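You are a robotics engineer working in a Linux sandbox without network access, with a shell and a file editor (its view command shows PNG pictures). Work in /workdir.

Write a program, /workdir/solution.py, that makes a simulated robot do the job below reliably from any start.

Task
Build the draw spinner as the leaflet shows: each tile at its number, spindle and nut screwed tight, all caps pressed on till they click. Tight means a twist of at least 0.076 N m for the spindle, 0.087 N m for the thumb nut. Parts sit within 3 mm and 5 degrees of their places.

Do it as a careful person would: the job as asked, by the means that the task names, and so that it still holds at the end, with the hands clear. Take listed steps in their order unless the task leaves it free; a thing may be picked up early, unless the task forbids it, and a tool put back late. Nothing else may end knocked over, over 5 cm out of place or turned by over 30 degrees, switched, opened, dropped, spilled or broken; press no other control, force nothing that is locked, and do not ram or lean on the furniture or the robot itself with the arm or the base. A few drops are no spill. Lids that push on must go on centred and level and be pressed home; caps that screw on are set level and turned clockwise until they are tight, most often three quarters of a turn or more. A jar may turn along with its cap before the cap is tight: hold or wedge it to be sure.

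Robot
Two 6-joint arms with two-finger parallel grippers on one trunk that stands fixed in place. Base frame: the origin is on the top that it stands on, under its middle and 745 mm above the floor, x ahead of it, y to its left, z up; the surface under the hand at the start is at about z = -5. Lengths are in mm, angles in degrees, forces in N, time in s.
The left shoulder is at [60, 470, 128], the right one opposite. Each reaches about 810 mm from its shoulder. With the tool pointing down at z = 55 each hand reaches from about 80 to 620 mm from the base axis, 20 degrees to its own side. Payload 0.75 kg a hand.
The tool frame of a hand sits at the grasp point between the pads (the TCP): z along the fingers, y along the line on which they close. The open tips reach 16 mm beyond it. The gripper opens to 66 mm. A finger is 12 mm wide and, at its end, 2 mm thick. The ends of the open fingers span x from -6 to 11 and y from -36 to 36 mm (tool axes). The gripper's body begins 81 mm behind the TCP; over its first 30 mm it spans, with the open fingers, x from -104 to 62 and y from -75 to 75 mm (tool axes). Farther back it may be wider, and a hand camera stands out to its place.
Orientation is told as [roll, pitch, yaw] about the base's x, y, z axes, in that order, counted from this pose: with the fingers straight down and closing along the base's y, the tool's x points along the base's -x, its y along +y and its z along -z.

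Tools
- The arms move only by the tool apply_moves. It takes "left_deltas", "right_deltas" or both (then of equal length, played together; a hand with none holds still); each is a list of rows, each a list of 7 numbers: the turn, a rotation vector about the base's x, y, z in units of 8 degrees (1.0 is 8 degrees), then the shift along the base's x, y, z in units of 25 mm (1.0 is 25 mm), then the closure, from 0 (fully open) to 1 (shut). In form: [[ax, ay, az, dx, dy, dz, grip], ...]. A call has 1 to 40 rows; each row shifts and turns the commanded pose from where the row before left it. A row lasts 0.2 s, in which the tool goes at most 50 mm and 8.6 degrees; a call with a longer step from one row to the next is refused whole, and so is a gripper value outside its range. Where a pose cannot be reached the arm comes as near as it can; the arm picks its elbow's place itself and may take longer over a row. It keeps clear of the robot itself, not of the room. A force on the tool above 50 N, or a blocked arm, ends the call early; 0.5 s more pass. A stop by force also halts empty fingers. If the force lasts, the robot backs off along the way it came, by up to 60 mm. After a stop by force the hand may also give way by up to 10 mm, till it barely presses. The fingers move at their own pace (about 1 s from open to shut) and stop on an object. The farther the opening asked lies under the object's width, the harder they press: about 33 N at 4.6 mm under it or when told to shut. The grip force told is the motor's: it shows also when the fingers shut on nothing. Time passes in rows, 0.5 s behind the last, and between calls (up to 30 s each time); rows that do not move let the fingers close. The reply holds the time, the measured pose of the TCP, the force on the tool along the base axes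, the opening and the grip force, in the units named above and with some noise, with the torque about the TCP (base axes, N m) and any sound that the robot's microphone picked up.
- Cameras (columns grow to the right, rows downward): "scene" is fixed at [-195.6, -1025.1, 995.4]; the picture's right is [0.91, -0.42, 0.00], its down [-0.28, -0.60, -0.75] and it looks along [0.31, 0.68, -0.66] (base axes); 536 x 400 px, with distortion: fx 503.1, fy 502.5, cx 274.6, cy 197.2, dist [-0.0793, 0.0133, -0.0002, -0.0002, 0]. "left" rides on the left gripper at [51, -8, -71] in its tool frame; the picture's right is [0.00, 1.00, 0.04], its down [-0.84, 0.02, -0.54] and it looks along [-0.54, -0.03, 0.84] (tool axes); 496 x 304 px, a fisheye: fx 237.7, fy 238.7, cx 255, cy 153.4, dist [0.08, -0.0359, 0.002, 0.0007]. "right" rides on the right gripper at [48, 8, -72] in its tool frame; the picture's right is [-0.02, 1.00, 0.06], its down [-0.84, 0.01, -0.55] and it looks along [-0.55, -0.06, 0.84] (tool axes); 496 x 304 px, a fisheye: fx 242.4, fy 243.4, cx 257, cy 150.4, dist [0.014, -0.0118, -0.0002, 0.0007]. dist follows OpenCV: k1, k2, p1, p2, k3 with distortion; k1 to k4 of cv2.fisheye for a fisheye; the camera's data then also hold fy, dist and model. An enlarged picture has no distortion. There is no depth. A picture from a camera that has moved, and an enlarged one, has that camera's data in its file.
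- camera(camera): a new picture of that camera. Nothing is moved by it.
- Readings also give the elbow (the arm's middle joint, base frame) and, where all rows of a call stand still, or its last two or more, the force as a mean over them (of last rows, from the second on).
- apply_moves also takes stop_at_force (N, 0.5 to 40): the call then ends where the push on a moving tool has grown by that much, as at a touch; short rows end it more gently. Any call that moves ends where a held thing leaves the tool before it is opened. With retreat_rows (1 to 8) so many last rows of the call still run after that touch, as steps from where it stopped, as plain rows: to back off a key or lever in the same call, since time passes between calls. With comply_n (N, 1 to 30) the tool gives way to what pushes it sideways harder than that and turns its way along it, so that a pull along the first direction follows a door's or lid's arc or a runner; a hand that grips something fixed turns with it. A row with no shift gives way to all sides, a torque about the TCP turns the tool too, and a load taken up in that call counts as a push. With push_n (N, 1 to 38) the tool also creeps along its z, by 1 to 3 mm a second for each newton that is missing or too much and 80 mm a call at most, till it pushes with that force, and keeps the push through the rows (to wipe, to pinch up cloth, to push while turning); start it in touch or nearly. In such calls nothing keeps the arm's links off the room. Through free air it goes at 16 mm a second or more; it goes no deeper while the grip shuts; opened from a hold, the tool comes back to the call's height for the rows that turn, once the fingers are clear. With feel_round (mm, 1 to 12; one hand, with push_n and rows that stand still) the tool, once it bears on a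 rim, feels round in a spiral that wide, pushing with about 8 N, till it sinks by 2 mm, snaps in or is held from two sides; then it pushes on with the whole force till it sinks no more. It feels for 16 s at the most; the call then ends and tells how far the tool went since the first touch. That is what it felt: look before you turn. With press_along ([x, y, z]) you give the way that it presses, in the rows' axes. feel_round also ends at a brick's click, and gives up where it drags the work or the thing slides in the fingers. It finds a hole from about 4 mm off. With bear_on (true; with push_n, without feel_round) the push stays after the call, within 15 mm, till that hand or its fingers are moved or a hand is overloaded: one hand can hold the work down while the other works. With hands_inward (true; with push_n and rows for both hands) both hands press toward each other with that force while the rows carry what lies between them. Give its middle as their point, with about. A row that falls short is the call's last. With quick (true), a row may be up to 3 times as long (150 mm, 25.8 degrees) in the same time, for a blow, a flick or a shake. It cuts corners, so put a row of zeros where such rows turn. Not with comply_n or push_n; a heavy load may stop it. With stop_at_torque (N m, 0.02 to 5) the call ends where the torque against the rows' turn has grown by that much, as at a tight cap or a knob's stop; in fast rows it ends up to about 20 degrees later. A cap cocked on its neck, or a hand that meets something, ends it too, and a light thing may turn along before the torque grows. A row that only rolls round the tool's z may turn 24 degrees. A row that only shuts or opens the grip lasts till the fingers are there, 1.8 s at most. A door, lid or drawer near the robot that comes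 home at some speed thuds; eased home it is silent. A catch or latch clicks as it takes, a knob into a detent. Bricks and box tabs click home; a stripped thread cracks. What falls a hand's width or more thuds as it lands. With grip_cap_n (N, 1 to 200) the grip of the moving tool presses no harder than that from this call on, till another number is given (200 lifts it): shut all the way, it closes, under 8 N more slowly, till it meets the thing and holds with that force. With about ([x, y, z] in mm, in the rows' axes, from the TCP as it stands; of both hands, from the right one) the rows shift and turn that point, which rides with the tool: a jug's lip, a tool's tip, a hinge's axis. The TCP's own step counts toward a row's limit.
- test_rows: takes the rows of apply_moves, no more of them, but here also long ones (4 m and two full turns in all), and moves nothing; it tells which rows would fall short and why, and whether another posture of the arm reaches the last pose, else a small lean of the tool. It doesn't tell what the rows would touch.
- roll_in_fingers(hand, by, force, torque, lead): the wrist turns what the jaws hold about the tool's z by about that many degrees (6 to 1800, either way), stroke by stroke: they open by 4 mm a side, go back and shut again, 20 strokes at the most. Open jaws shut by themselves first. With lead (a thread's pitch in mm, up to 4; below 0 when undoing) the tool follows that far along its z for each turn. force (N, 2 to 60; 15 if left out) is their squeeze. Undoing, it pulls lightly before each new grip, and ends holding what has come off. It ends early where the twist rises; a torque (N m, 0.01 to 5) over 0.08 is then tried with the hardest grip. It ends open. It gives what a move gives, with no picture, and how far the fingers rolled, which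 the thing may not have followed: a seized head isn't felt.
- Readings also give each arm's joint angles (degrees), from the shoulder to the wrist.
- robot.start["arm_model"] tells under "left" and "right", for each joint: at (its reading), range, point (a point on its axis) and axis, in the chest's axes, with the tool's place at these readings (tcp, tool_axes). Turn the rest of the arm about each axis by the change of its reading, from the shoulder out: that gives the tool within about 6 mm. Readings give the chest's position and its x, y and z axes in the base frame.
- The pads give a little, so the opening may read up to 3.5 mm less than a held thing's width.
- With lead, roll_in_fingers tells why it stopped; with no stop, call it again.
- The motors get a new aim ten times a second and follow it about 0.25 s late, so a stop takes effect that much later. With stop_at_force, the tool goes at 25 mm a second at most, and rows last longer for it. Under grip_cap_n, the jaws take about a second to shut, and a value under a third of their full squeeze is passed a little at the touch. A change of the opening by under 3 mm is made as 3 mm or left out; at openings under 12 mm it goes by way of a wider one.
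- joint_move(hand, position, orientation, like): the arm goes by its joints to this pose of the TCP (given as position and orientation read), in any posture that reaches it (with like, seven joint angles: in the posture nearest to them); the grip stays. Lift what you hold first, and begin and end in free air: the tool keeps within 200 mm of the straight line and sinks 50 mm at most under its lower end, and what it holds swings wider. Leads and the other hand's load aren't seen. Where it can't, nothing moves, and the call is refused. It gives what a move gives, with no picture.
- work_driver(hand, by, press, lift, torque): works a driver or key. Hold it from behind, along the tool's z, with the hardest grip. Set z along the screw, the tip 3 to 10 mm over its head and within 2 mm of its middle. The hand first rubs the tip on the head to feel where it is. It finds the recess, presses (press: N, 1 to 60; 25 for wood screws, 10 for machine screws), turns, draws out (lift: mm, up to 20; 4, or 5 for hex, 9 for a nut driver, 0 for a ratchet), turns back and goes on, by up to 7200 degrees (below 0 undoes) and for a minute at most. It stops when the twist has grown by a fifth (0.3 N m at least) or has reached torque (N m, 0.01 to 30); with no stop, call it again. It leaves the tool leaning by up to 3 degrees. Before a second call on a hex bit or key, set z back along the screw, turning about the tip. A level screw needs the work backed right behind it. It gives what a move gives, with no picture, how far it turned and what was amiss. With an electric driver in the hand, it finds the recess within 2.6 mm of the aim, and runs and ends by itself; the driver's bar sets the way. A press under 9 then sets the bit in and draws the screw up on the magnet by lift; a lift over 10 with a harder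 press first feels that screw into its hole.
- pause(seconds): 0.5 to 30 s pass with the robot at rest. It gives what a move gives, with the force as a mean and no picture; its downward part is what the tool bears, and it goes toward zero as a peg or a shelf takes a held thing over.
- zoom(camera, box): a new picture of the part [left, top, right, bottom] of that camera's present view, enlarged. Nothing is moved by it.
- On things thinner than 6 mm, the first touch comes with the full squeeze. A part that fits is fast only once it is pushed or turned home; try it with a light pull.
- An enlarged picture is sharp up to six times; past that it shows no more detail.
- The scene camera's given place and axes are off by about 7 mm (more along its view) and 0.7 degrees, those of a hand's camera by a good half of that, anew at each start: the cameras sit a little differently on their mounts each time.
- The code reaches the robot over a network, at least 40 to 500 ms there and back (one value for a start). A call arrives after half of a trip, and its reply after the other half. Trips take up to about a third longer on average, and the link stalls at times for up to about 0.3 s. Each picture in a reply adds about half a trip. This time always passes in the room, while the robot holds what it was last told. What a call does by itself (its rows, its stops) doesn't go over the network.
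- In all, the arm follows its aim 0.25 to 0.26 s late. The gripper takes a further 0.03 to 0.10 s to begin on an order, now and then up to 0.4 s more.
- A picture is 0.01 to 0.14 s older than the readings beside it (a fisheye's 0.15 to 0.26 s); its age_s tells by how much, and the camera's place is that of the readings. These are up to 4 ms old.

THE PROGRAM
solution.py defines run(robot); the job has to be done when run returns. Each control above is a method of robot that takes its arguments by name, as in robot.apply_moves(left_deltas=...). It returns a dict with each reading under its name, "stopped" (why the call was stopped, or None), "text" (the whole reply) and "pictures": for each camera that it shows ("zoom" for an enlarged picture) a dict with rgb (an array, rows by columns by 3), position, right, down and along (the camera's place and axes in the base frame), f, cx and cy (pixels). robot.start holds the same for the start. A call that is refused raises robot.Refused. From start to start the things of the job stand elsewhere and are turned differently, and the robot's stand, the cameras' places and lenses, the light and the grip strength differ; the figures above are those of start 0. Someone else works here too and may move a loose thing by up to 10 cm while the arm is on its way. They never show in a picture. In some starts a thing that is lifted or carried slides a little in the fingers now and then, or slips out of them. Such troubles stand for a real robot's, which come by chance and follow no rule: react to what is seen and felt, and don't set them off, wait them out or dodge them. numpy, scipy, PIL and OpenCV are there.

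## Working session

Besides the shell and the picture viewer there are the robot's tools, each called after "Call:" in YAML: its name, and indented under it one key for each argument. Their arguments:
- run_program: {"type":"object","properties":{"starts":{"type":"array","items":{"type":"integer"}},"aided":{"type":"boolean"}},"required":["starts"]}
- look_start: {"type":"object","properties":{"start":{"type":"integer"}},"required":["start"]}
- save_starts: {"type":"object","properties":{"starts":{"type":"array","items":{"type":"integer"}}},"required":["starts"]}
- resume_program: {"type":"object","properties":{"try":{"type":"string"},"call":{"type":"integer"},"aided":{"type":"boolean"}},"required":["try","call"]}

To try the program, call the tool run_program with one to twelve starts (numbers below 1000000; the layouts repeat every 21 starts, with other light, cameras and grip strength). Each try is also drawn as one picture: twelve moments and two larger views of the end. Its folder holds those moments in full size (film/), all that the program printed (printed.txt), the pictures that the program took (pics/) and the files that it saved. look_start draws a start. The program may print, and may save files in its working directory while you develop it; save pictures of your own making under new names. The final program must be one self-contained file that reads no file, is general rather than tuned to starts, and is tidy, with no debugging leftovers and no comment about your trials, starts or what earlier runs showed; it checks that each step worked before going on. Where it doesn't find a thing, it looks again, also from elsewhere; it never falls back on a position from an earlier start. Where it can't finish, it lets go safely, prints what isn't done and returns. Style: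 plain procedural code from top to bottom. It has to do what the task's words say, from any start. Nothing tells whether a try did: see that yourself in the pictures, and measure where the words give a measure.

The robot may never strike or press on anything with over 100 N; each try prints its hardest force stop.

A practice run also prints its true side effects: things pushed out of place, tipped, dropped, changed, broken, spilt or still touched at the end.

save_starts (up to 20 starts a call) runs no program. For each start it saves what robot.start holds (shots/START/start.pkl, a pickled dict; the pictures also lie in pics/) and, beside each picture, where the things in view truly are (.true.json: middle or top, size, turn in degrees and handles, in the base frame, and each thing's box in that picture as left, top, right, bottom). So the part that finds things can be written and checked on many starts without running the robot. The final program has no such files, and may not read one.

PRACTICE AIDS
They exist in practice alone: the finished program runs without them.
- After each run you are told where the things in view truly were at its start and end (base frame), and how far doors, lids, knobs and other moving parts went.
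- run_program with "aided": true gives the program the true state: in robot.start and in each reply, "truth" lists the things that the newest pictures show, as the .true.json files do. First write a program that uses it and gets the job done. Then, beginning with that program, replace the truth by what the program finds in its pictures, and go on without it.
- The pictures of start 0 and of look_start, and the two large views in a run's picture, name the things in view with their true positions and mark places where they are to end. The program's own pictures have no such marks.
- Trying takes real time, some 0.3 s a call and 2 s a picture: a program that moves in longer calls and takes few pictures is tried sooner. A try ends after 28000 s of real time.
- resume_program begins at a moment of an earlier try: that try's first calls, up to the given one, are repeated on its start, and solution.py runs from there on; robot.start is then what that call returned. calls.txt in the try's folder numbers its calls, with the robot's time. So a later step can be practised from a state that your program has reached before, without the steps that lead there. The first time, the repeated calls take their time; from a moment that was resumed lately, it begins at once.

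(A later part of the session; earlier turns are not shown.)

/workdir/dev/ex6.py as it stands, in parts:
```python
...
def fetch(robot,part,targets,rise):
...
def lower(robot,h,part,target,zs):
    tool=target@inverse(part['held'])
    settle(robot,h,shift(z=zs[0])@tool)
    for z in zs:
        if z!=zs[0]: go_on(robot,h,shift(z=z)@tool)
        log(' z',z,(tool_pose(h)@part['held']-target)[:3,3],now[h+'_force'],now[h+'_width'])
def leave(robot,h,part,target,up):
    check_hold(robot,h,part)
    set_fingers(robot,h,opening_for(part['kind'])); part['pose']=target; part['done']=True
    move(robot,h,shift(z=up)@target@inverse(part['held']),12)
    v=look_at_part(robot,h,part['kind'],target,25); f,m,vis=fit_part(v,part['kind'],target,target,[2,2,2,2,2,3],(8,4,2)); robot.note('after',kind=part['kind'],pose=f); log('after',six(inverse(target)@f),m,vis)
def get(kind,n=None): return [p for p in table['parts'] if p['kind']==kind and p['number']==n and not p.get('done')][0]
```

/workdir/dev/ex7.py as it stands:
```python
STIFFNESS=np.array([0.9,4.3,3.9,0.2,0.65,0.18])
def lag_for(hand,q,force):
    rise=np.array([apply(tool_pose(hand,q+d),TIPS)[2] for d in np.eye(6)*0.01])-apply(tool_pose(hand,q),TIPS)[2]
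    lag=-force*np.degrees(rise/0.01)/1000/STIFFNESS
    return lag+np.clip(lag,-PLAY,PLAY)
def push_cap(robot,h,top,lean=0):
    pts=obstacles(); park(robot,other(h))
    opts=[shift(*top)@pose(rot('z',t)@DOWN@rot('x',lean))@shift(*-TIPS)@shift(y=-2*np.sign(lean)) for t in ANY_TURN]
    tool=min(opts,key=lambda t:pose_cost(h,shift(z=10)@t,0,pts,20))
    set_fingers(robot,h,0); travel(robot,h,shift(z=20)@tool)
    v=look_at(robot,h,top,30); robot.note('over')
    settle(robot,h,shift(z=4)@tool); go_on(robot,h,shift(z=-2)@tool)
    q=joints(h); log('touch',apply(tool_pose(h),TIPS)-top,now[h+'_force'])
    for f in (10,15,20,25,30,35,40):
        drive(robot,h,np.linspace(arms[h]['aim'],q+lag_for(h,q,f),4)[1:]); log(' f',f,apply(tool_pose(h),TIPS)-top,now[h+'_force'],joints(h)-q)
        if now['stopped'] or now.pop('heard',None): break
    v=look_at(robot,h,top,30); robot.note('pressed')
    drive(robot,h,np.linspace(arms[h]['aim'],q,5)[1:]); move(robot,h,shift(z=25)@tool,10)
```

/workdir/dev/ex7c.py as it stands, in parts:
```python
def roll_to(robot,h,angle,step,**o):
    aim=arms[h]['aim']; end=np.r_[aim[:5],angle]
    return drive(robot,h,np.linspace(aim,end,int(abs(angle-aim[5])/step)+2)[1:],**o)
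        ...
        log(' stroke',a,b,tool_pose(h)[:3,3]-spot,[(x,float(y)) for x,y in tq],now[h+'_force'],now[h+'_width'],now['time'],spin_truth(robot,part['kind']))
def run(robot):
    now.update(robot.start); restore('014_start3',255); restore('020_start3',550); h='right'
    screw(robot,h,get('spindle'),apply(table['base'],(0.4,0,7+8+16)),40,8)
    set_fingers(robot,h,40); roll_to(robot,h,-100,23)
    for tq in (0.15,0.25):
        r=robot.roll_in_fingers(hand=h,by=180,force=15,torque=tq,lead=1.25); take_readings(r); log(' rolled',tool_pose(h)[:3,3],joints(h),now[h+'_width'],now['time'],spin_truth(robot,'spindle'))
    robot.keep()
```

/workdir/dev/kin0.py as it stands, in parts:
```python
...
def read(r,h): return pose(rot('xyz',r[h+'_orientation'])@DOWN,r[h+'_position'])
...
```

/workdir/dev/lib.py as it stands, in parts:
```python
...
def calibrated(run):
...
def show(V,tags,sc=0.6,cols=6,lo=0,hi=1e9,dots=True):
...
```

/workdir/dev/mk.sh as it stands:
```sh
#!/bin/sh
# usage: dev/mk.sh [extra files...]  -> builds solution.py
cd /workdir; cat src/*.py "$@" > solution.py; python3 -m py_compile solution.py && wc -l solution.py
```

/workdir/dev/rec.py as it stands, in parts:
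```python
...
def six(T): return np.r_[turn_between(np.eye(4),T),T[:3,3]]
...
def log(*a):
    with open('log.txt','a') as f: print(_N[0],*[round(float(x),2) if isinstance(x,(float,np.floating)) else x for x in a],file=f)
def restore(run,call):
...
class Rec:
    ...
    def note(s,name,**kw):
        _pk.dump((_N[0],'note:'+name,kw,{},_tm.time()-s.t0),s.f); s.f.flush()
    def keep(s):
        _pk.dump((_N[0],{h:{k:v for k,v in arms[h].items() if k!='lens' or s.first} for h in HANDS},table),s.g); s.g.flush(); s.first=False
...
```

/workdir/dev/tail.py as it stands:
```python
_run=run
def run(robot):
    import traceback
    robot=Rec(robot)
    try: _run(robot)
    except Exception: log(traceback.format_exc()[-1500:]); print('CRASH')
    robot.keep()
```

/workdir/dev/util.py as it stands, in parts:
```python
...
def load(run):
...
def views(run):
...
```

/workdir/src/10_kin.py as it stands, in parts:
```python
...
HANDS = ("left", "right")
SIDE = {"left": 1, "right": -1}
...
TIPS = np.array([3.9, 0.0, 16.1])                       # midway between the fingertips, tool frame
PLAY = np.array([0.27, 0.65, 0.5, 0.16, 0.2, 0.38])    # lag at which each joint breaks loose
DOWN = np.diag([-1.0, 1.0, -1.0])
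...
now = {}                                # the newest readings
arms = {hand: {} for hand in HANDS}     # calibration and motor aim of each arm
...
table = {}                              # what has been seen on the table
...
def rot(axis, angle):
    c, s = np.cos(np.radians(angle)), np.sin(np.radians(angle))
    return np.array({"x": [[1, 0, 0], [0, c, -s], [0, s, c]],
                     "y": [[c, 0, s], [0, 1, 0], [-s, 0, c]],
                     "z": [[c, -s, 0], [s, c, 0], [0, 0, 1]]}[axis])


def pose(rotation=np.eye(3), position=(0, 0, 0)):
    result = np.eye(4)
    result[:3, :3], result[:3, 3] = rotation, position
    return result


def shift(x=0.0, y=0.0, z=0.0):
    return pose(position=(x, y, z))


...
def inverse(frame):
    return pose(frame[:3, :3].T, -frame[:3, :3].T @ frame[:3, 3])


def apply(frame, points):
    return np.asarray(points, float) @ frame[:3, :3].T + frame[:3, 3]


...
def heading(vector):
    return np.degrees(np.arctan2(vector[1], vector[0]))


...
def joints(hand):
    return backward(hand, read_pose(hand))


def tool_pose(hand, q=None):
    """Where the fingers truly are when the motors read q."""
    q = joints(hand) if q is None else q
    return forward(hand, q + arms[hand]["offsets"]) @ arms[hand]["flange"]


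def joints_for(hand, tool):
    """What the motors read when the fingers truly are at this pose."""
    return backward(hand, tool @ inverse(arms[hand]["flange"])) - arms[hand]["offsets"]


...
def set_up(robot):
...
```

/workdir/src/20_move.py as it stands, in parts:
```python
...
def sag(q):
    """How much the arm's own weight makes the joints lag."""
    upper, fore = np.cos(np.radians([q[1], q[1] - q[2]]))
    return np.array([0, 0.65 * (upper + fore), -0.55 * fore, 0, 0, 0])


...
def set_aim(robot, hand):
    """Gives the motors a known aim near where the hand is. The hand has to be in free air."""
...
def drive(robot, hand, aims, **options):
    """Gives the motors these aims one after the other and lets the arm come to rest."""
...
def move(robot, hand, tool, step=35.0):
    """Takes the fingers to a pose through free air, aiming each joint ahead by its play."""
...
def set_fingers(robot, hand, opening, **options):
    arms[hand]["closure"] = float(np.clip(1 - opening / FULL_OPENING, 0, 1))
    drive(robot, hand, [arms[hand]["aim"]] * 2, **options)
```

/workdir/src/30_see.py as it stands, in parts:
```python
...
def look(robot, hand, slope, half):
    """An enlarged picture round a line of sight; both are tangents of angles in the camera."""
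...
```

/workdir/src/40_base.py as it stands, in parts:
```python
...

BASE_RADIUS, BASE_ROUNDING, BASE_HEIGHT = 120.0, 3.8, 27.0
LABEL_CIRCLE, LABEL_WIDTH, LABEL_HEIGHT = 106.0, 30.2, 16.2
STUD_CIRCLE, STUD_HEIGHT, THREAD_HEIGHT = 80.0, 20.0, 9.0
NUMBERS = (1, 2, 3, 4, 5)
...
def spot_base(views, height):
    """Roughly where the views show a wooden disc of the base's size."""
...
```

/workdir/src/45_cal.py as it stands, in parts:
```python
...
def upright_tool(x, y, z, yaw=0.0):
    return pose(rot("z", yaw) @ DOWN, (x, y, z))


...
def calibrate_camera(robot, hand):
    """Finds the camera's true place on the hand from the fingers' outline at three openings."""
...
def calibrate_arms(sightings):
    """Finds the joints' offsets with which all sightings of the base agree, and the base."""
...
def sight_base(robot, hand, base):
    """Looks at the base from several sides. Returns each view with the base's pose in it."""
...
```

```bash
cd /workdir && cut -c1-450 runs/022_start3/log.txt
```

```text
558  stroke [-1.  -2.3 -6.2] [ 0.8 -0.8  0.9] [ 1.  -0.7 -0.4] [(0.11, 0.39)] [-8.1, -15.8, 0.4] 24.8 947.3 [([351.0, 24.0, 69.0], 47.0, 0)]
565  stroke [-1.6 -0.9 -2.6] [-0.5 -1.9 -4.3] [ 0.4 -2.4 -5.4] [(0.15, 0.44)] [-1.6, -7.5, -0.5] 25.1 965.4 [([351.0, 24.0, 68.0], 88.0, 0)]
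574  stroke [-1.2  0.5 -7.6] [ 1.1 -0.5 -1.8] [ 0.9 -0.2 -3. ] [(0.13, 0.16)] [2.9, 4.5, 2.3] 25.2 987.2 [([351.0, 24.0, 67.0], 130.0, 0)]
582  stroke [-0.6  0.2 -5.4] [ 0.8 -0.5 -4.7] [ 0.9 -0.5 -6. ] [(0.15, 0.47)] [2.9, 3.7, 2.6] 25.3 1007.4 [([351.0, 24.0, 66.0], 172.0, 0)]
591  stroke [-1.8 -0.4 -6.9] [-1.2 -2.2 -7.9] [ 0.1 -3.3 -8.7] [(0.1, 0.59)] [1.4, 0.7, 3.0] 25.2 1029.5 [([350.0, 24.0, 65.0], -147.0, 0)]
603  stroke [ -1.1  -1.2 -12.7] [ 0.9 -1.  -6.7] [ 0.4 -0.4 -7.9] [(0.11, 0.38), (0.09, 0.27), (0.11, 0.58), (0.12, 0.57)] [0.7, -0.1, 1.2] 25.0 1054.2 [([350.0, 24.0, 64.0], -106.0, 0)]
614  stroke [ -1.9  -0.8 -12.5] [ 0.6 -1.2 -7. ] [-0.3  7.  -8. ] [(0.11, 0.19), (0.13, 0.37), (0.19, 0.45), (0.34, 0.95)] [6.3, 10.4, 0.5] 18.0 1077.2 [([348.0, 19.0, 63.0], 5.0, 0)]
625 ! apply_moves stopped in row 5 (right hand): the held thing left the tool; the commanded pose is now the measured one
627  stroke [ -1.2  -1.7 -14.4] [ 1.2 -2.7 -7.6] [-6.  -0.6 -6.6] [(0.4, 1.07), (0.25, 0.63), (-0.05, 26.49), (1.2, 1.9)] [-6.3, -25.8, 0.9] 0.0 1104.6 [([356.0, -4.0, 63.0], -70.0, 0)]
630 ! roll_in_fingers fingers rolled: 0.0 | strokes: 0 | stopped: the jaws are shut, and hold nothing
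631  rolled [328.3  35.4  44. ] [  61.2   21.9   21.4    3.1   93.2 -100.3] 0.2 1114.0 [([358.0, 24.0, 64.0], -110.0, 0)]
632 ! roll_in_fingers fingers rolled: 0.0 | strokes: 0 | stopped: the jaws are shut, and hold nothing
633  rolled [328.3  35.4  44. ] [  61.2   21.9   21.4    3.1   93.2 -100.3] 0.2 1116.5 [([358.0, 24.0, 64.0], -110.0, 0)]
```

```bash
cd /workdir && sed -n 603,614p runs/022_start3/calls.txt; python3 - <<'E'
s=open('dev/ex7c.py').read()
s=s[:s.index('def run')]+'''def run(robot):
    now.update(robot.start); restore('014_start3',255); restore('022_start3',611); h='right'; log(joints(h))
    for ang in range(30,150,6):
        roll_to(robot,h,ang,6); r=robot.camera(camera='scene'); log(ang,ang-joints(h)[5],now[h+'_torque'],tool_pose(h)[:3,3],now[h+'_width'],[(t['yaw']) for t in r['truth'] if t['name'] in('spindle','purple team tile')])
        if now[h+'_width']<23: break
    robot.keep()
'''
open('dev/ex7d.py','w').write(s)
E
dev/mk.sh dev/rec.py dev/ex6.py dev/ex7.py dev/ex7d.py dev/tail.py
```

```text
603 1054.4 s camera
604 1056.4 s apply_moves
605 1060.2 s apply_moves
606 1062.3 s apply_moves
607 1064.4 s apply_moves
608 1066.5 s apply_moves
609 1068.0 s apply_moves
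610 1070.3 s apply_moves
611 1072.6 s apply_moves
612 1074.9 s apply_moves
613 1077.2 s apply_moves
614 1077.4 s camera
1181 solution.py
```

Call:
resume_program:
  try: "022_start3"
  call: 611
  aided: true

```text
start 3: the program ran to its end; ended at 1102 s after 36 calls; force stops 0; side effects: spin spindle is still touched; picture: runs/023_start3/film.png
truly, at the start (base frame, mm): yellow team tile middle [256.0, 333.0, 1.0], turned -147.0 degrees; green team tile middle [386.0, 224.0, 1.0], turned 81.0 degrees; red team tile middle [513.0, 398.0, 1.0], turned 35.0 degrees; blue team tile middle [263.0, 437.0, 1.0], turned -48.0 degrees; purple team tile middle [493.0, 261.0, 1.0], turned 59.0 degrees; ball bearing middle [404.0, -249.0, -1.0], turned -15.0 degrees; spinner arrow middle [108.0, -283.0, 4.0], turned -166.0 degrees; white spacer middle [466.0, -171.0, -1.0], turned 174.0 degrees; brass stud cap middle [296.0, -129.0, 0.0], turned 170.0 degrees; brass stud cap middle [373.0, -196.0, 0.0], turned -94.0 degrees; brass stud cap middle [134.0, -133.0, 0.0], turned -26.0 degrees; brass stud cap middle [302.0, -311.0, 0.0], turned 161.0 degrees; brass stud cap middle [290.0, -196.0, 0.0], turned -52.0 degrees; spindle middle [418.0, -186.0, 38.0], turned -87.0 degrees; thumb nut middle [252.0, -259.0, 0.0], turned 64.0 degrees; green end cap middle [148.0, -335.0, 2.0], turned -157.0 degrees
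truly, at the end (base frame, mm): yellow team tile middle [285.0, 36.0, 26.0], turned -100.0 degrees; green team tile middle [341.0, 89.0, 26.0], turned -172.0 degrees; red team tile middle [410.0, 51.0, 26.0], turned 116.0 degrees; blue team tile middle [396.0, -25.0, 26.0], turned 43.0 degrees; purple team tile middle [319.0, -34.0, 26.0], turned -28.0 degrees; ball bearing middle [404.0, -249.0, -1.0], turned -15.0 degrees; spinner arrow middle [108.0, -283.0, 4.0], turned -166.0 degrees; white spacer middle [466.0, -171.0, -1.0], turned 174.0 degrees; brass stud cap middle [272.0, 38.0, 40.0], turned -31.0 degrees; brass stud cap middle [340.0, 102.0, 40.0], turned 62.0 degrees; brass stud cap middle [422.0, 58.0, 40.0], turned -18.0 degrees; brass stud cap middle [405.0, -35.0, 40.0], turned 96.0 degrees; brass stud cap middle [312.0, -47.0, 40.0], turned -66.0 degrees; spindle middle [350.0, 23.0, 63.0], turned 6.0 degrees; thumb nut middle [252.0, -259.0, 0.0], turned 64.0 degrees; green end cap middle [148.0, -335.0, 2.0], turned -157.0 degrees
```

```bash
cd /workdir && cut -c1-450 runs/023_start3/log.txt
```

```text
611 [59.2 26.9 31.7  1.2 84.8 -0.4]
613 30 0.54 [0.15, 0.16, 0.17] [351.   22.1  40.4] 24.8 [-28.0, 65.0]
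615 36 0.56 [0.17, 0.09, 0.12] [351.   22.1  40.4] 24.8 [-28.0, 59.0]
617 42 0.26 [0.16, 0.07, 0.11] [351.   22.2  40.4] 24.8 [-28.0, 52.0]
619 48 0.37 [0.21, 0.02, 0.13] [351.   22.1  40.3] 24.8 [-28.0, 46.0]
621 54 0.65 [0.16, 0.07, 0.17] [351.   22.2  40.3] 24.8 [-28.0, 41.0]
623 60 0.37 [0.23, -0.03, 0.12] [351.   22.2  40.3] 24.8 [-28.0, 34.0]
625 66 0.36 [0.18, 0.03, 0.13] [351.   22.3  40.3] 24.8 [-28.0, 28.0]
627 72 0.56 [0.17, 0.01, 0.14] [351.   22.2  40.2] 24.8 [-28.0, 23.0]
629 78 0.28 [0.15, -0.03, 0.22] [351.1  22.2  40.1] 24.8 [-28.0, 16.0]
631 84 0.69 [0.08, -0.07, 0.19] [351.1  22.2  40.1] 24.8 [-28.0, 11.0]
633 90 1.07 [-0.09, 0.02, 0.45] [351.2  22.3  40. ] 24.7 [-28.0, 6.0]
635 96 1.13 [-0.14, 0.08, 0.46] [351.1  22.4  39.9] 25.0 [-28.0, 6.0]
637 102 1.25 [-0.12, -0.01, 0.52] [350.3  23.1  39.8] 25.0 [-28.0, 6.0]
639 108 0.54 [-0.08, 0.02, 0.2] [349.5  24.2  39.8] 25.0 [-28.0, 6.0]
641 114 0.97 [-0.09, 0.03, 0.37] [349.1  25.5  39.8] 24.5 [-28.0, 6.0]
643 120 0.79 [-0.11, 0.0, 0.31] [348.5  26.7  39.9] 24.0 [-28.0, 6.0]
645 126 0.46 [0.03, -0.03, 0.1] [348.2  28.2  39.8] 23.4 [-28.0, 6.0]
647 132 1.23 [-0.03, 0.13, 0.48] [348.3  29.   39.6] 22.6 [-28.0, 6.0]
```

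```bash
cd /workdir && cat > dev/ex7e.py <<'E'
def roll_to(robot,h,angle,step,**o):
    aim=arms[h]['aim']; end=np.r_[aim[:5],angle]
    return drive(robot,h,np.linspace(aim,end,int(abs(angle-aim[5])/step)+2)[1:],**o)
def spin_truth(robot,name):
    r=robot.camera(camera='scene'); return [(t['centre'],t['yaw'],t['tilt']) for t in r.get('truth',[]) if name in t['name']]
def screw(robot,h,part):
    tool=tool_pose(h); q=joints(h); down=joints_for(h,shift(z=-1)@tool)-q; rest=joints_for(h,tool)+arms[h]['drift']; turned=0; spot=tool[:3,3]
    for k in range(24):
        r0=joints(h)[5]; b=tool_pose(h)[:3,3]-spot
        ok=roll_to(robot,h,160,12,stop_at_torque=0.12); turned+=joints(h)[5]-r0
        log(' stroke',b,tool_pose(h)[:3,3]-spot,turned,now[h+'_torque'][2],now[h+'_force'],now[h+'_width'],now['time'],spin_truth(robot,part['kind']))
        if not ok: break
        drive(robot,h,[np.r_[(rest+down*turned/360*1.25)[:5],arms[h]['aim'][5]]])
        set_fingers(robot,h,42); roll_to(robot,h,-160,23); set_fingers(robot,h,0)
    set_fingers(robot,h,42); set_aim(robot,h); log(' resync',tool_pose(h)[:3,3]-spot,spin_truth(robot,part['kind']))
    roll_to(robot,h,0,23); set_fingers(robot,h,0)
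    for ang in range(6,60,6):
        roll_to(robot,h,ang,7); log(ang,now[h+'_torque'][2],tool_pose(h)[:3,3]-spot,now[h+'_width'],spin_truth(robot,part['kind']))
        if now[h+'_torque'][2]>0.3: break
    set_fingers(robot,h,50); log(spin_truth(robot,part['kind']))
def run(robot):
    now.update(robot.start); restore('014_start3',255); restore('023_start3',635); h='right'
    set_fingers(robot,h,55); part=get('spindle'); part.update(pose=table['base'],done=True)
    t=tool_pose(h); p=t[:3,3]; lean=shift(*p)@pose(rot('z',59)@rot('y',-15)@rot('z',-59))@shift(*-p)
    move(robot,h,shift(z=110)@lean@t,10)
    for kind,z in (('bearing',24),('arrow',34),('spacer',54)):
        part=get(kind); h,target=fetch(robot,part,[table['base']@pose(rot('z',a),(0,0,z)) for a in range(0,360,30 if kind=='arrow' else 360)],100-z)
        lower(robot,h,part,target,(91-z,78-z,68-z,58-z,2,-4)); leave(robot,h,part,target,100-z); log(spin_truth(robot,kind))
    part=get('thumb nut'); h,target=fetch(robot,part,[table['base']@shift(z=64)],34)
    roll_to(robot,h,-160,23); target=target@pose(rot('z',heading((inverse(target)@tool_pose(h)@part['held'])[:,0])))
    lower(robot,h,part,target,(27,23,19,15)); screw(robot,h,part); part.update(pose=target,done=True); move(robot,h,shift(z=35)@tool_pose(h),10)
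    part=get('end cap'); h,target=fetch(robot,part,[table['base']@shift(z=76)],25)
    lower(robot,h,part,target,(15,8,2,-4)); leave(robot,h,part,target,30); log(spin_truth(robot,'end cap'))
    now.pop('heard',0); push_cap(robot,'left',apply(table['base'],(0,0,76+17+1.5)),0)
    robot.keep()
E
dev/mk.sh dev/rec.py dev/ex6.py dev/ex7.py dev/ex7e.py dev/tail.py
```

```text
1196 solution.py
```

Call:
resume_program:
  try: "023_start3"
  call: 635
  aided: true

```text
start 3: the program ran to its end; ended at 1496 s after 229 calls; force stops 0; side effects: none; picture: runs/024_start3/film.png
truly, at the start (base frame, mm): yellow team tile middle [256.0, 333.0, 1.0], turned -147.0 degrees; green team tile middle [386.0, 224.0, 1.0], turned 81.0 degrees; red team tile middle [513.0, 398.0, 1.0], turned 35.0 degrees; blue team tile middle [263.0, 437.0, 1.0], turned -48.0 degrees; purple team tile middle [493.0, 261.0, 1.0], turned 59.0 degrees; ball bearing middle [404.0, -249.0, -1.0], turned -15.0 degrees; spinner arrow middle [108.0, -283.0, 4.0], turned -166.0 degrees; white spacer middle [466.0, -171.0, -1.0], turned 174.0 degrees; brass stud cap middle [296.0, -129.0, 0.0], turned 170.0 degrees; brass stud cap middle [373.0, -196.0, 0.0], turned -94.0 degrees; brass stud cap middle [134.0, -133.0, 0.0], turned -26.0 degrees; brass stud cap middle [302.0, -311.0, 0.0], turned 161.0 degrees; brass stud cap middle [290.0, -196.0, 0.0], turned -52.0 degrees; spindle middle [418.0, -186.0, 38.0], turned -87.0 degrees; thumb nut middle [252.0, -259.0, 0.0], turned 64.0 degrees; green end cap middle [148.0, -335.0, 2.0], turned -157.0 degrees
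truly, at the end (base frame, mm): yellow team tile middle [285.0, 37.0, 26.0], turned -100.0 degrees; green team tile middle [341.0, 91.0, 26.0], turned -172.0 degrees; red team tile middle [409.0, 53.0, 26.0], turned 116.0 degrees; blue team tile middle [395.0, -23.0, 26.0], turned 43.0 degrees; purple team tile middle [318.0, -33.0, 26.0], turned -28.0 degrees; ball bearing middle [350.0, 25.0, 48.0], turned 7.0 degrees; spinner arrow middle [356.0, 32.0, 63.0], turned 50.0 degrees; white spacer middle [350.0, 25.0, 78.0], turned -136.0 degrees; brass stud cap middle [271.0, 39.0, 40.0], turned -31.0 degrees; brass stud cap middle [339.0, 104.0, 40.0], turned 62.0 degrees; brass stud cap middle [422.0, 59.0, 40.0], turned -18.0 degrees; brass stud cap middle [405.0, -33.0, 40.0], turned 96.0 degrees; brass stud cap middle [312.0, -46.0, 40.0], turned -66.0 degrees; spindle middle [350.0, 25.0, 63.0], turned 6.0 degrees; thumb nut middle [350.0, 25.0, 92.0], turned 171.0 degrees; green end cap middle [350.0, 25.0, 106.0], turned 3.0 degrees
```

```bash
cd /workdir && cut -c1-300 runs/024_start3/log.txt
```

```text
637 PLAN bearing None right 40.05 -20
641 close bearing [-0.  -0.  -0.3  0.1 -1.9  2.6] 0.71
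645 at [ 0.1  0.1  0.  -0.7 -0.4  1.3]
647 shut 28.4 33.0 [ 0.  -0.3 -0.3  0.5 -0.   0.5] 0.78 0.8
650 held 28.2 [-0.1 -0.1 -0.1  0.   0.  -0. ] 0.88 0.8
651 base [-0.  -0.1  0.  -0.2  0.6  0.2] [ 61  63 120  59  92 140]
653  z 67 [ 0.2 -0.4 66.4] [-1.5, -4.4, 0.0] 28.2
654  z 54 [-0.2  0.1 54.5] [1.7, 1.3, 4.1] 28.2
655  z 44 [-0.7  0.1 45. ] [1.1, 1.9, 3.2] 28.2
656  z 34 [-0.4 -0.2 35.4] [2.4, 0.0, 4.0] 28.2
657  z 2 [-0.1 -0.6  3.1] [0.2, -0.7, 4.4] 28.2
658  z -4 [ 0.1 -0.7 -0.2] [3.1, 1.7, 9.9] 28.2
659 held 28.2 [-0.1 -0.  -0.   0.   0.  -0.1] 0.61 0.8
662 after [-0.2  0.5 -0.1 -0.   0.2 -0.2] 0.62 1.0
663 [([350.0, 24.0, 48.0], 8.0, 0)]
663 PLAN arrow None right 76.5 -20
666 close arrow [-0.   0.1 -0.2  1.1  0.8 -0.2] 0.9
672 at [ 0.  -0.  -0.6 -0.6 -0.1 -0.1]
674 shut 27.7 33.2 [ 0.4  0.4 -0.3  0.9 -0.3  0.4] 0.8 0.72
678 held 27.7 [ 0.2  0.  -0.2  0.2 -0.  -0.2] 0.83 0.71
679 base [-0.  -0.1  0.  -0.4  0.5  0.1] [ 65  65 120  59  90 140]
684  z 57 [-1.1  0.6 57.2] [0.5, 0.3, 3.3] 27.7
685  z 44 [-1.   1.  44.7] [1.2, 1.1, 3.1] 27.7
686  z 34 [-1.3  0.8 33.4] [1.2, 1.2, 3.0] 27.7
687  z 24 [ 0.2  0.7 25. ] [1.6, 1.8, 3.3] 27.7
688  z 2 [0.5 0.5 3. ] [1.8, 0.9, 3.7] 27.7
689  z -4 [0.9 1.1 1.8] [1.0, 1.2, 10.7] 27.7
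690 held 27.7 [ 0.2 -1.  -0.3  1.5  0.   2. ] 0.48 0.75
693 after [ 0.3 -0.2  0.7  1.1 -0.1 -1.6] 0.68 0.89
694 [([356.0, 31.0, 63.0], 50.0, 0)]
694 PLAN spacer None right 114.98 -20
698 close spacer [ 0.  -0.   0.3 -1.  -2.8  2.6] 0.69
703 at [-0.2 -0.1 -0.1  0.4  0.3  0.5]
705 shut 22.8 32.6 [ 0.2 -0.2 -0.7  0.  -0.5  0.4] 0.67 0.68
708 held 22.8 [-0.  -0.1  0.1  0.   0.  -0. ] 0.71 0.68
709 base [-0.1  0.  -0.  -0.3  0.4  0.2] [ 61  64 120  60 105 140]
711  z 37 [-0.2  0.1 37.1] [0.5, -0.4, 3.7] 22.8
712  z 24 [-0.4  0.2 23. ] [1.6, 0.4, 3.4] 22.8
713  z 14 [-1.1 -0.3 12.3] [-0.1, -1.2, 2.5] 22.8
714  z 4 [-0.6 -0.6  3.8] [1.2, 0.4, 3.5] 22.8
715  z 2 [-0.2 -0.1  1.7] [1.4, 0.4, 4.4] 22.8
716  z -4 [-0.4 -0.1 -0. ] [1.4, 0.3, 11.7] 22.8
717 held 22.8 [-0.1 -0.   0.1  0.  -0.   0. ] 0.67 0.68
720 after [ 0.3 -1.4 -0.1 -0.1 -0.3  0.2] 0.75 1.0
721 [([350.0, 24.0, 78.0], -137.0, 0)]
721 relay 10000.0 30.42 1.07 0 [180.    0.  -10.2]
725 close thumb nut [ 0.  -0.   0.8  0.  -1.4  1.9] 0.82
729 at [0.1 0.4 0.1 1.4 0.2 2. ]
731 shut 28.9 33.0 [ 0.1  0.   0.3 -3.7  3.7  0.3] 0.68 0.71
735 held 28.9 [-0.  -0.5 -0.2 -0.  -0.   0. ] 0.77 0.71
738 PLAN thumb nut None left 29.94 0
743 close thumb nut [ 0.1  0.  -0.3 -0.4  0.3  0.3] 0.63
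751 at [ 0.  -0.2  0.1 -0.5  0.3 -0.4]
753 shut 28.6 33.4 [-0.4  0.3 -0.3  1.5 -0.8  0.7] 0.66 0.7
757 held 28.6 [-0.  -0.4  0.4  0.1  0.1 -0.3] 0.78 0.71
758 base [-0.  -0.  -0.  -0.1 -0.1  0.1] [ 84  85 120  93 112 140]
762  z 27 [ 0.5 -0.1 26.4] [10.7, -17.1, 2.5] 28.6
763  z 23 [ 0.4 -0.2 24. ] [8.5, -14.5, 2.0] 28.6
764  z 19 [ 0.7  0.3 21.1] [9.9, -15.3, 2.3] 28.6
765  z 15 [ 0.9  0.2 17.1] [8.4, -14.8, 1.6] 28.6
767  stroke [0. 0. 0.] [-0.1  1.1 -0.9] 319.7 0.09 [3.2, -4.1, -2.9] 28.6 1311.4 [([351.0, 24.0, 106.0], -47.0, 0)]
773  stroke [-0.1 -1.2  0.3] [ 0.7 -0.4 -0.3] 639.29 0.11 [6.8, -8.6, 1.9] 27.6 1328.2 [([350.0, 24.0, 96.0], 0.0, 0)]
779  stroke [-0.  -0.9 -1. ] [ 0.5  0.1 -1.9] 959.12 0.06 [1.8, -3.8, 0.8] 27.7 1343.8 [([350.0, 24.0, 95.0], 41.0, 0)]
785  stroke [-0.  -1.3 -4. ] [ 0.8 -0.2 -4.7] 1278.72 0.11 [1.5, -3.7, -1.0] 27.8 1358.6 [([350.0, 24.0, 94.0], 81.0, 0)]
791  stroke [-0.1 -1.  -4.4] [ 0.6 -0.4 -5.6] 1598.23 0.11 [8.1, -13.5, 3.9] 28.1 1375.9 [([351.0, 24.0, 93.0], 120.0, 0)]
796 ! apply_moves stopped in row 28 (left hand): the held thing left the tool; the commanded pose is now the measured one
797  stroke [ 0.1 -2.4 -3.5] [ 4.2 -1.6 -1. ] 1916.87 -0.02 [-4.7, 5.5, -2.2] 0.0 1393.4 [([350.0, 25.0, 92.0], 171.0, 0)]
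800  resync [ 5.3 -1.  -0.9] [([350.0, 25.0, 92.0], 171.0, 0)]
804 6 0.12 [ 1.  -4.6 -0.2] 6.2 [([350.0, 25.0, 92.0], 171.0, 0)]
806 12 0.17 [ 0.5 -5.1 -0.1] 6.5 [([350.0, 25.0, 92.0], 171.0, 0)]
808 18 0.23 [-0.1 -5.6 -0.1] 6.5 [([350.0, 25.0, 92.0], 171.0, 0)]
810 24 0.19 [-0.9 -6.  -0.1] 6.2 [([350.0, 25.0, 92.0], 171.0, 0)]
812 30 0.27 [-1.7 -6.1 -0.1] 6.4 [([350.0, 25.0, 92.0], 171.0, 0)]
814 36 0.2 [-2.7 -6.4  0. ] 6.2 [([350.0, 25.0, 92.0], 171.0, 0)]
816 42 0.22 [-3.4 -6.7  0.1] 6.5 [([350.0, 25.0, 92.0], 171.0, 0)]
818 48 0.19 [-4.1 -6.5 -0.1] 6.5 [([350.0, 25.0, 92.0], 171.0, 0)]
820 54 0.25 [-5.2 -6.7 -0. ] 6.4 [([350.0, 25.0, 92.0], 171.0, 0)]
822 [([350.0, 25.0, 92.0], 171.0, 0)]
823 relay 163.89 163.7 6.6 20 [180.    0.  -10.2]
823 PLAN end cap None right 163.89 20
827 close end cap [ 0.  -0.  -0.3 -0.9 -2.3  2.3] 0.91
831 at [-0.1 -0.2 -0.2 -0.5  0.8  0.1]
833 shut 19.0 33.1 [ 0.1 -0.1 -0.2 -0.3 -0.2  0.1] 0.86 0.67
837 held 18.7 [-0.1  0.1  0.3  0.6  0.   0.2] 0.94 0.67
838 base [-0.1  0.1 -0.   0.7 -0.6 -0.1] [ 76  80 120  60  84 140]
843  z 15 [-0.6 -0.6 14.5] [0.4, -3.0, 2.0] 18.7
844  z 8 [-0.7  0.2 10.1] [0.8, -0.1, 4.5] 18.7
845  z 2 [-1.1  0.2  4. ] [1.3, 1.8, 4.0] 18.7
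846  z -4 [-0.8  0.5  3.7] [2.3, 3.3, 12.1] 18.7
847 held 18.7 [0.  0.1 0.3 0.7 0.  0.2] 0.92 0.67
850 after [ 0.2  0.3  0.2  1.  -0.1  4. ] 0.99 1.0
851 [([350.0, 25.0, 108.0], 3.0, 0)]
858 touch [0.7 0.  2.8] [7.8, -12.9, 5.1]
859  f 10 [0.4 0.1 2.6] [5.7, -9.4, 17.1] [ 0.   0.2  0.3 -0.1 -0.2  0. ]
860  f 15 [-0.2  0.1  2.6] [-5.1, 6.1, 14.3] [-0.1  0.   0.1 -0.   0.1  0. ]
861 ! apply_moves heard: snap
861  f 20 [-0.2 -0.2  1.8] [6.1, -8.3, 24.9] [-0.2 -0.   0.1  0.2 -0.   0. ]
```

```bash
cd /workdir/dev && python3 -c "
from lib import *
S,V=calibrated('014_start3'); show(V,[],sc=0.45,cols=7,dots=False,lo=17,hi=75)
"; cat truths.py | head -20; python3 - <<'E'
import json,glob
for s in range(21):
    seen={}
    for f in glob.glob(f'/workdir/shots/{s}/pics/*.true.json'):
        for t in json.load(open(f))['things']: seen[t['name']]=t
    print(s,[ (k,v['centre'],v['yaw']) for k,v in seen.items() if not any(w in k for w in('tile','cap','nut','spacer','arrow','bearing'))])
E
```

```text
import json,collections,numpy as np
allt={}
for s in range(21):
    th={}
    for c in ('scene','left','right'):
        for t in json.load(open(f'shots/{s}/pics/000_{c}.true.json'))['things']:
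            th[(t['name'],tuple(t['centre']))]=t
    allt[s]=list(th.values())
if __name__=='__main__':
    by=collections.defaultdict(list)
    for s,l in allt.items():
        for t in l: by[t['name']].append((s,t))
    print({s:len(l) for s,l in allt.items()})
    for n,l in by.items():
        c=np.array([t['centre'] for s,t in l])
        print(n,len(l),c.min(0),c.max(0),collections.Counter((tuple(t['size']),t['tilt']) for s,t in l), set(k for s,t in l for k in t))
    for s,t in by['spindle']: print(s,t['centre'],t['yaw'],t['tilt'],t['foot_top_z'])
    for s,t in by['spinner arrow']: print(s,t['centre'],t['yaw'],t['tilt'],t['foot_top_z'])
0 [('spindle', [418.0, -234.0, 39.0], -88.0)]
1 [('spindle', [394.0, -100.0, 1.0], -11.0)]
2 [('spindle', [365.0, -251.0, 5.0], -50.0)]
3 [('spindle', [418.0, -186.0, 38.0], -87.0)]
4 [('spindle', [486.0, -155.0, 41.0], -72.0)]
5 [('spindle', [387.0, -170.0, 1.0], 134.0)]
6 [('spindle', [291.0, -193.0, 7.0], 32.0)]
7 [('spindle', [292.0, -205.0, 9.0], 109.0)]
8 [('spindle', [446.0, -229.0, 5.0], -91.0)]
9 [('spindle', [338.0, -280.0, 7.0], -143.0)]
10 [('spindle', [275.0, -175.0, 2.0], -117.0)]
11 [('spindle', [281.0, -253.0, 40.0], -76.0)]
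12 [('spindle', [370.0, -238.0, 10.0], 10.0)]
13 [('spindle', [321.0, -207.0, 0.0], 164.0)]
14 [('spindle', [500.0, -149.0, 41.0], -65.0)]
15 [('spindle', [365.0, -191.0, 5.0], -29.0)]
16 [('spindle', [429.0, -292.0, 8.0], -78.0)]
17 [('spindle', [371.0, -170.0, 8.0], 53.0)]
18 [('spindle', [399.0, -251.0, 5.0], -164.0)]
19 [('spindle', [407.0, -266.0, 9.0], -165.0), ('spinner base', [331.0, -128.0, 23.0], -47.0)]
20 [('spindle', [378.0, -260.0, 3.0], -37.0)]
```

View /workdir/dev/out/a.png

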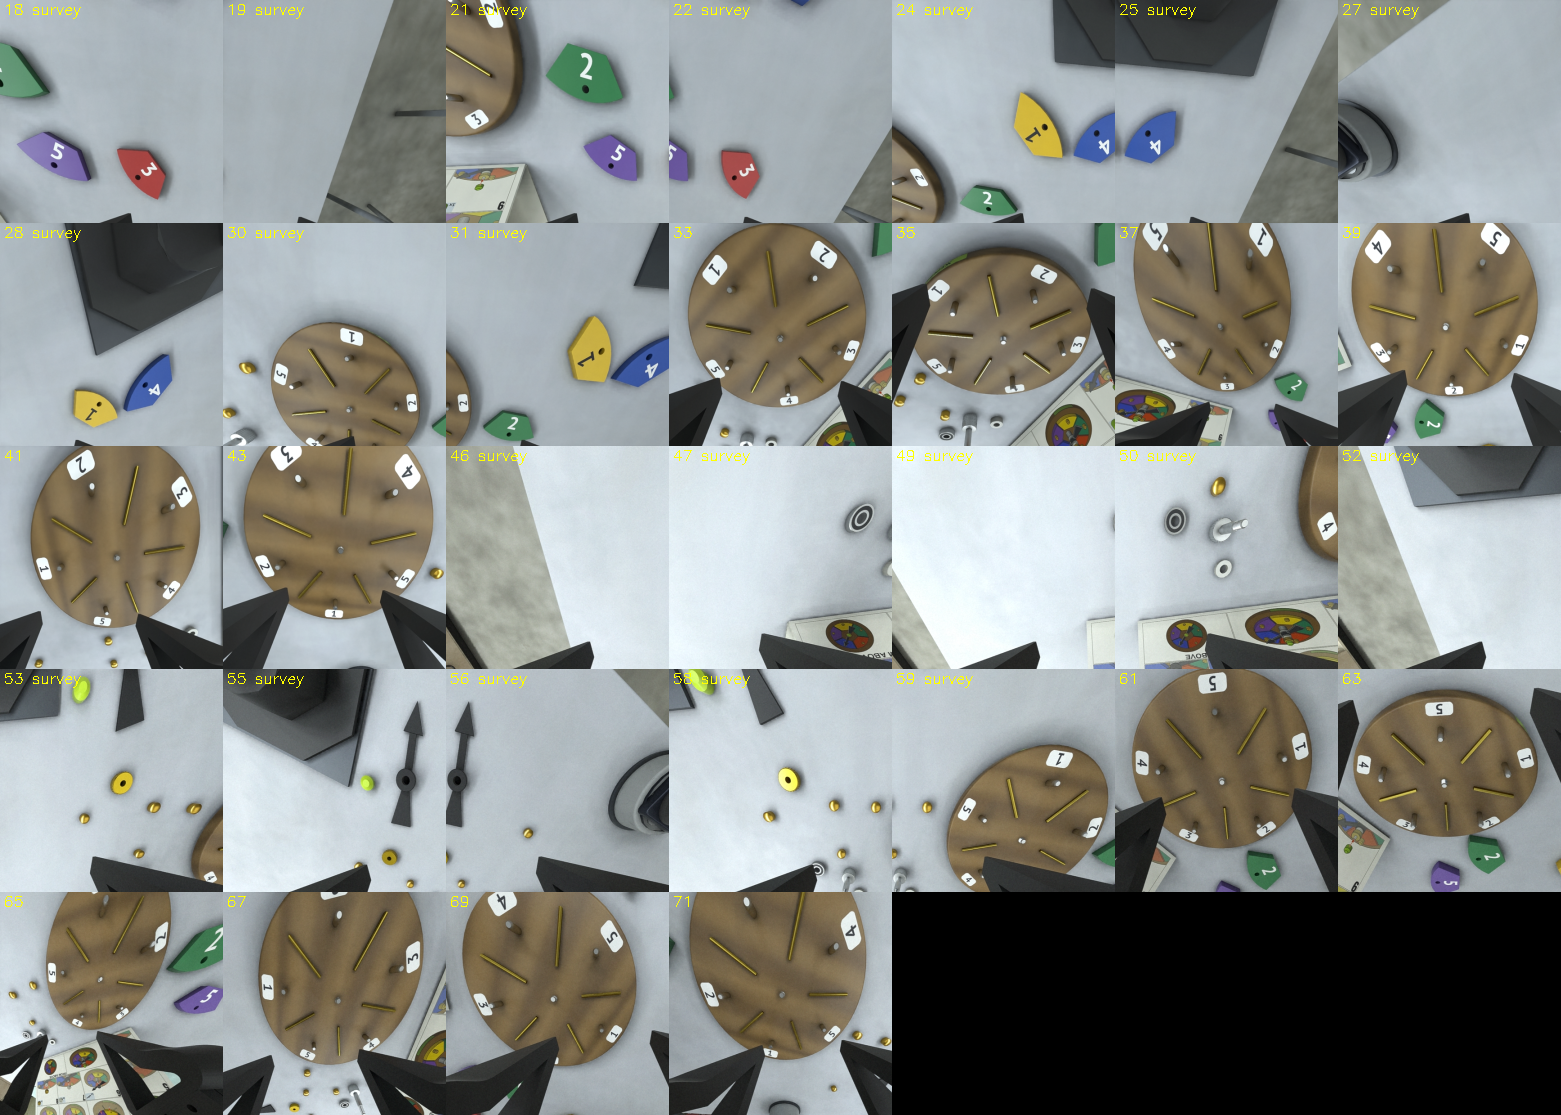

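```bash
cd /workdir && sed -i 's/120.0, 3.8, 27.0/120.0, 3.8, 25.0/; s/80.0, 20.0, 9.0/80.0, 22.0, 9.0/' src/40_base.py && sed -i 's/\[0.27, 0.65, 0.5, 0.16, 0.2, 0.38\]) /[0.27, 0.57, 0.52, 0.16, 0.15, 0.38])/' src/10_kin.py && sed -i 's/0.65 \* (upper + fore), -0.55 \* fore/0.73 * upper + 0.56 * fore, -0.58 * fore/' src/20_move.py && cat > dev/ex8.py <<'E'
def run(robot):
    set_up(robot); views=[]; sightings=[]
    for h in HANDS:
        move(robot,h,upright_tool(*tool_pose(h)[:2,3],260)); move(robot,h,upright_tool(330,400*SIDE[h],240)); set_aim(robot,h)
        log('cam',calibrate_camera(robot,h))
    for h in HANDS:
        s=SIDE[h]
        for x,y,z,yaw in ((280,430,250,0),(480,440,250,0),(480,260,250,0),(340,130,250,0),(250,260,250,0),(120,210,250,-30)):
            move(robot,h,upright_tool(x,y*s,z,yaw*s))
            for side in (-1,1):
                views.append(look(robot,h,(0.5*side,-0.65),0.65)); robot.note('survey')
        move(robot,h,pose(rot('y',-55)@DOWN,(330,170*s,270))); look(robot,h,(0,-0.6),1.0); robot.note('leaflet')
        sg=sight_base(robot,h,spot_base(views,22)); sightings+=sg; log('sightings',len(sg))
        move(robot,h,upright_tool(330,450*s,240)); log('drift',arms[h]['drift'])
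    calibrate_arms(sightings); robot.note('cal',arms={h:{k:v for k,v in arms[h].items() if k!='lens'} for h in HANDS},table=table)
    log(six(table['base']))
E
dev/mk.sh dev/rec.py dev/ex8.py dev/tail.py; df -h /workdir | tail -1; du -sh runs
```

```text
1110 solution.py
/dev/vda        252G  2.1G   80G   3% /
587M	runs
```

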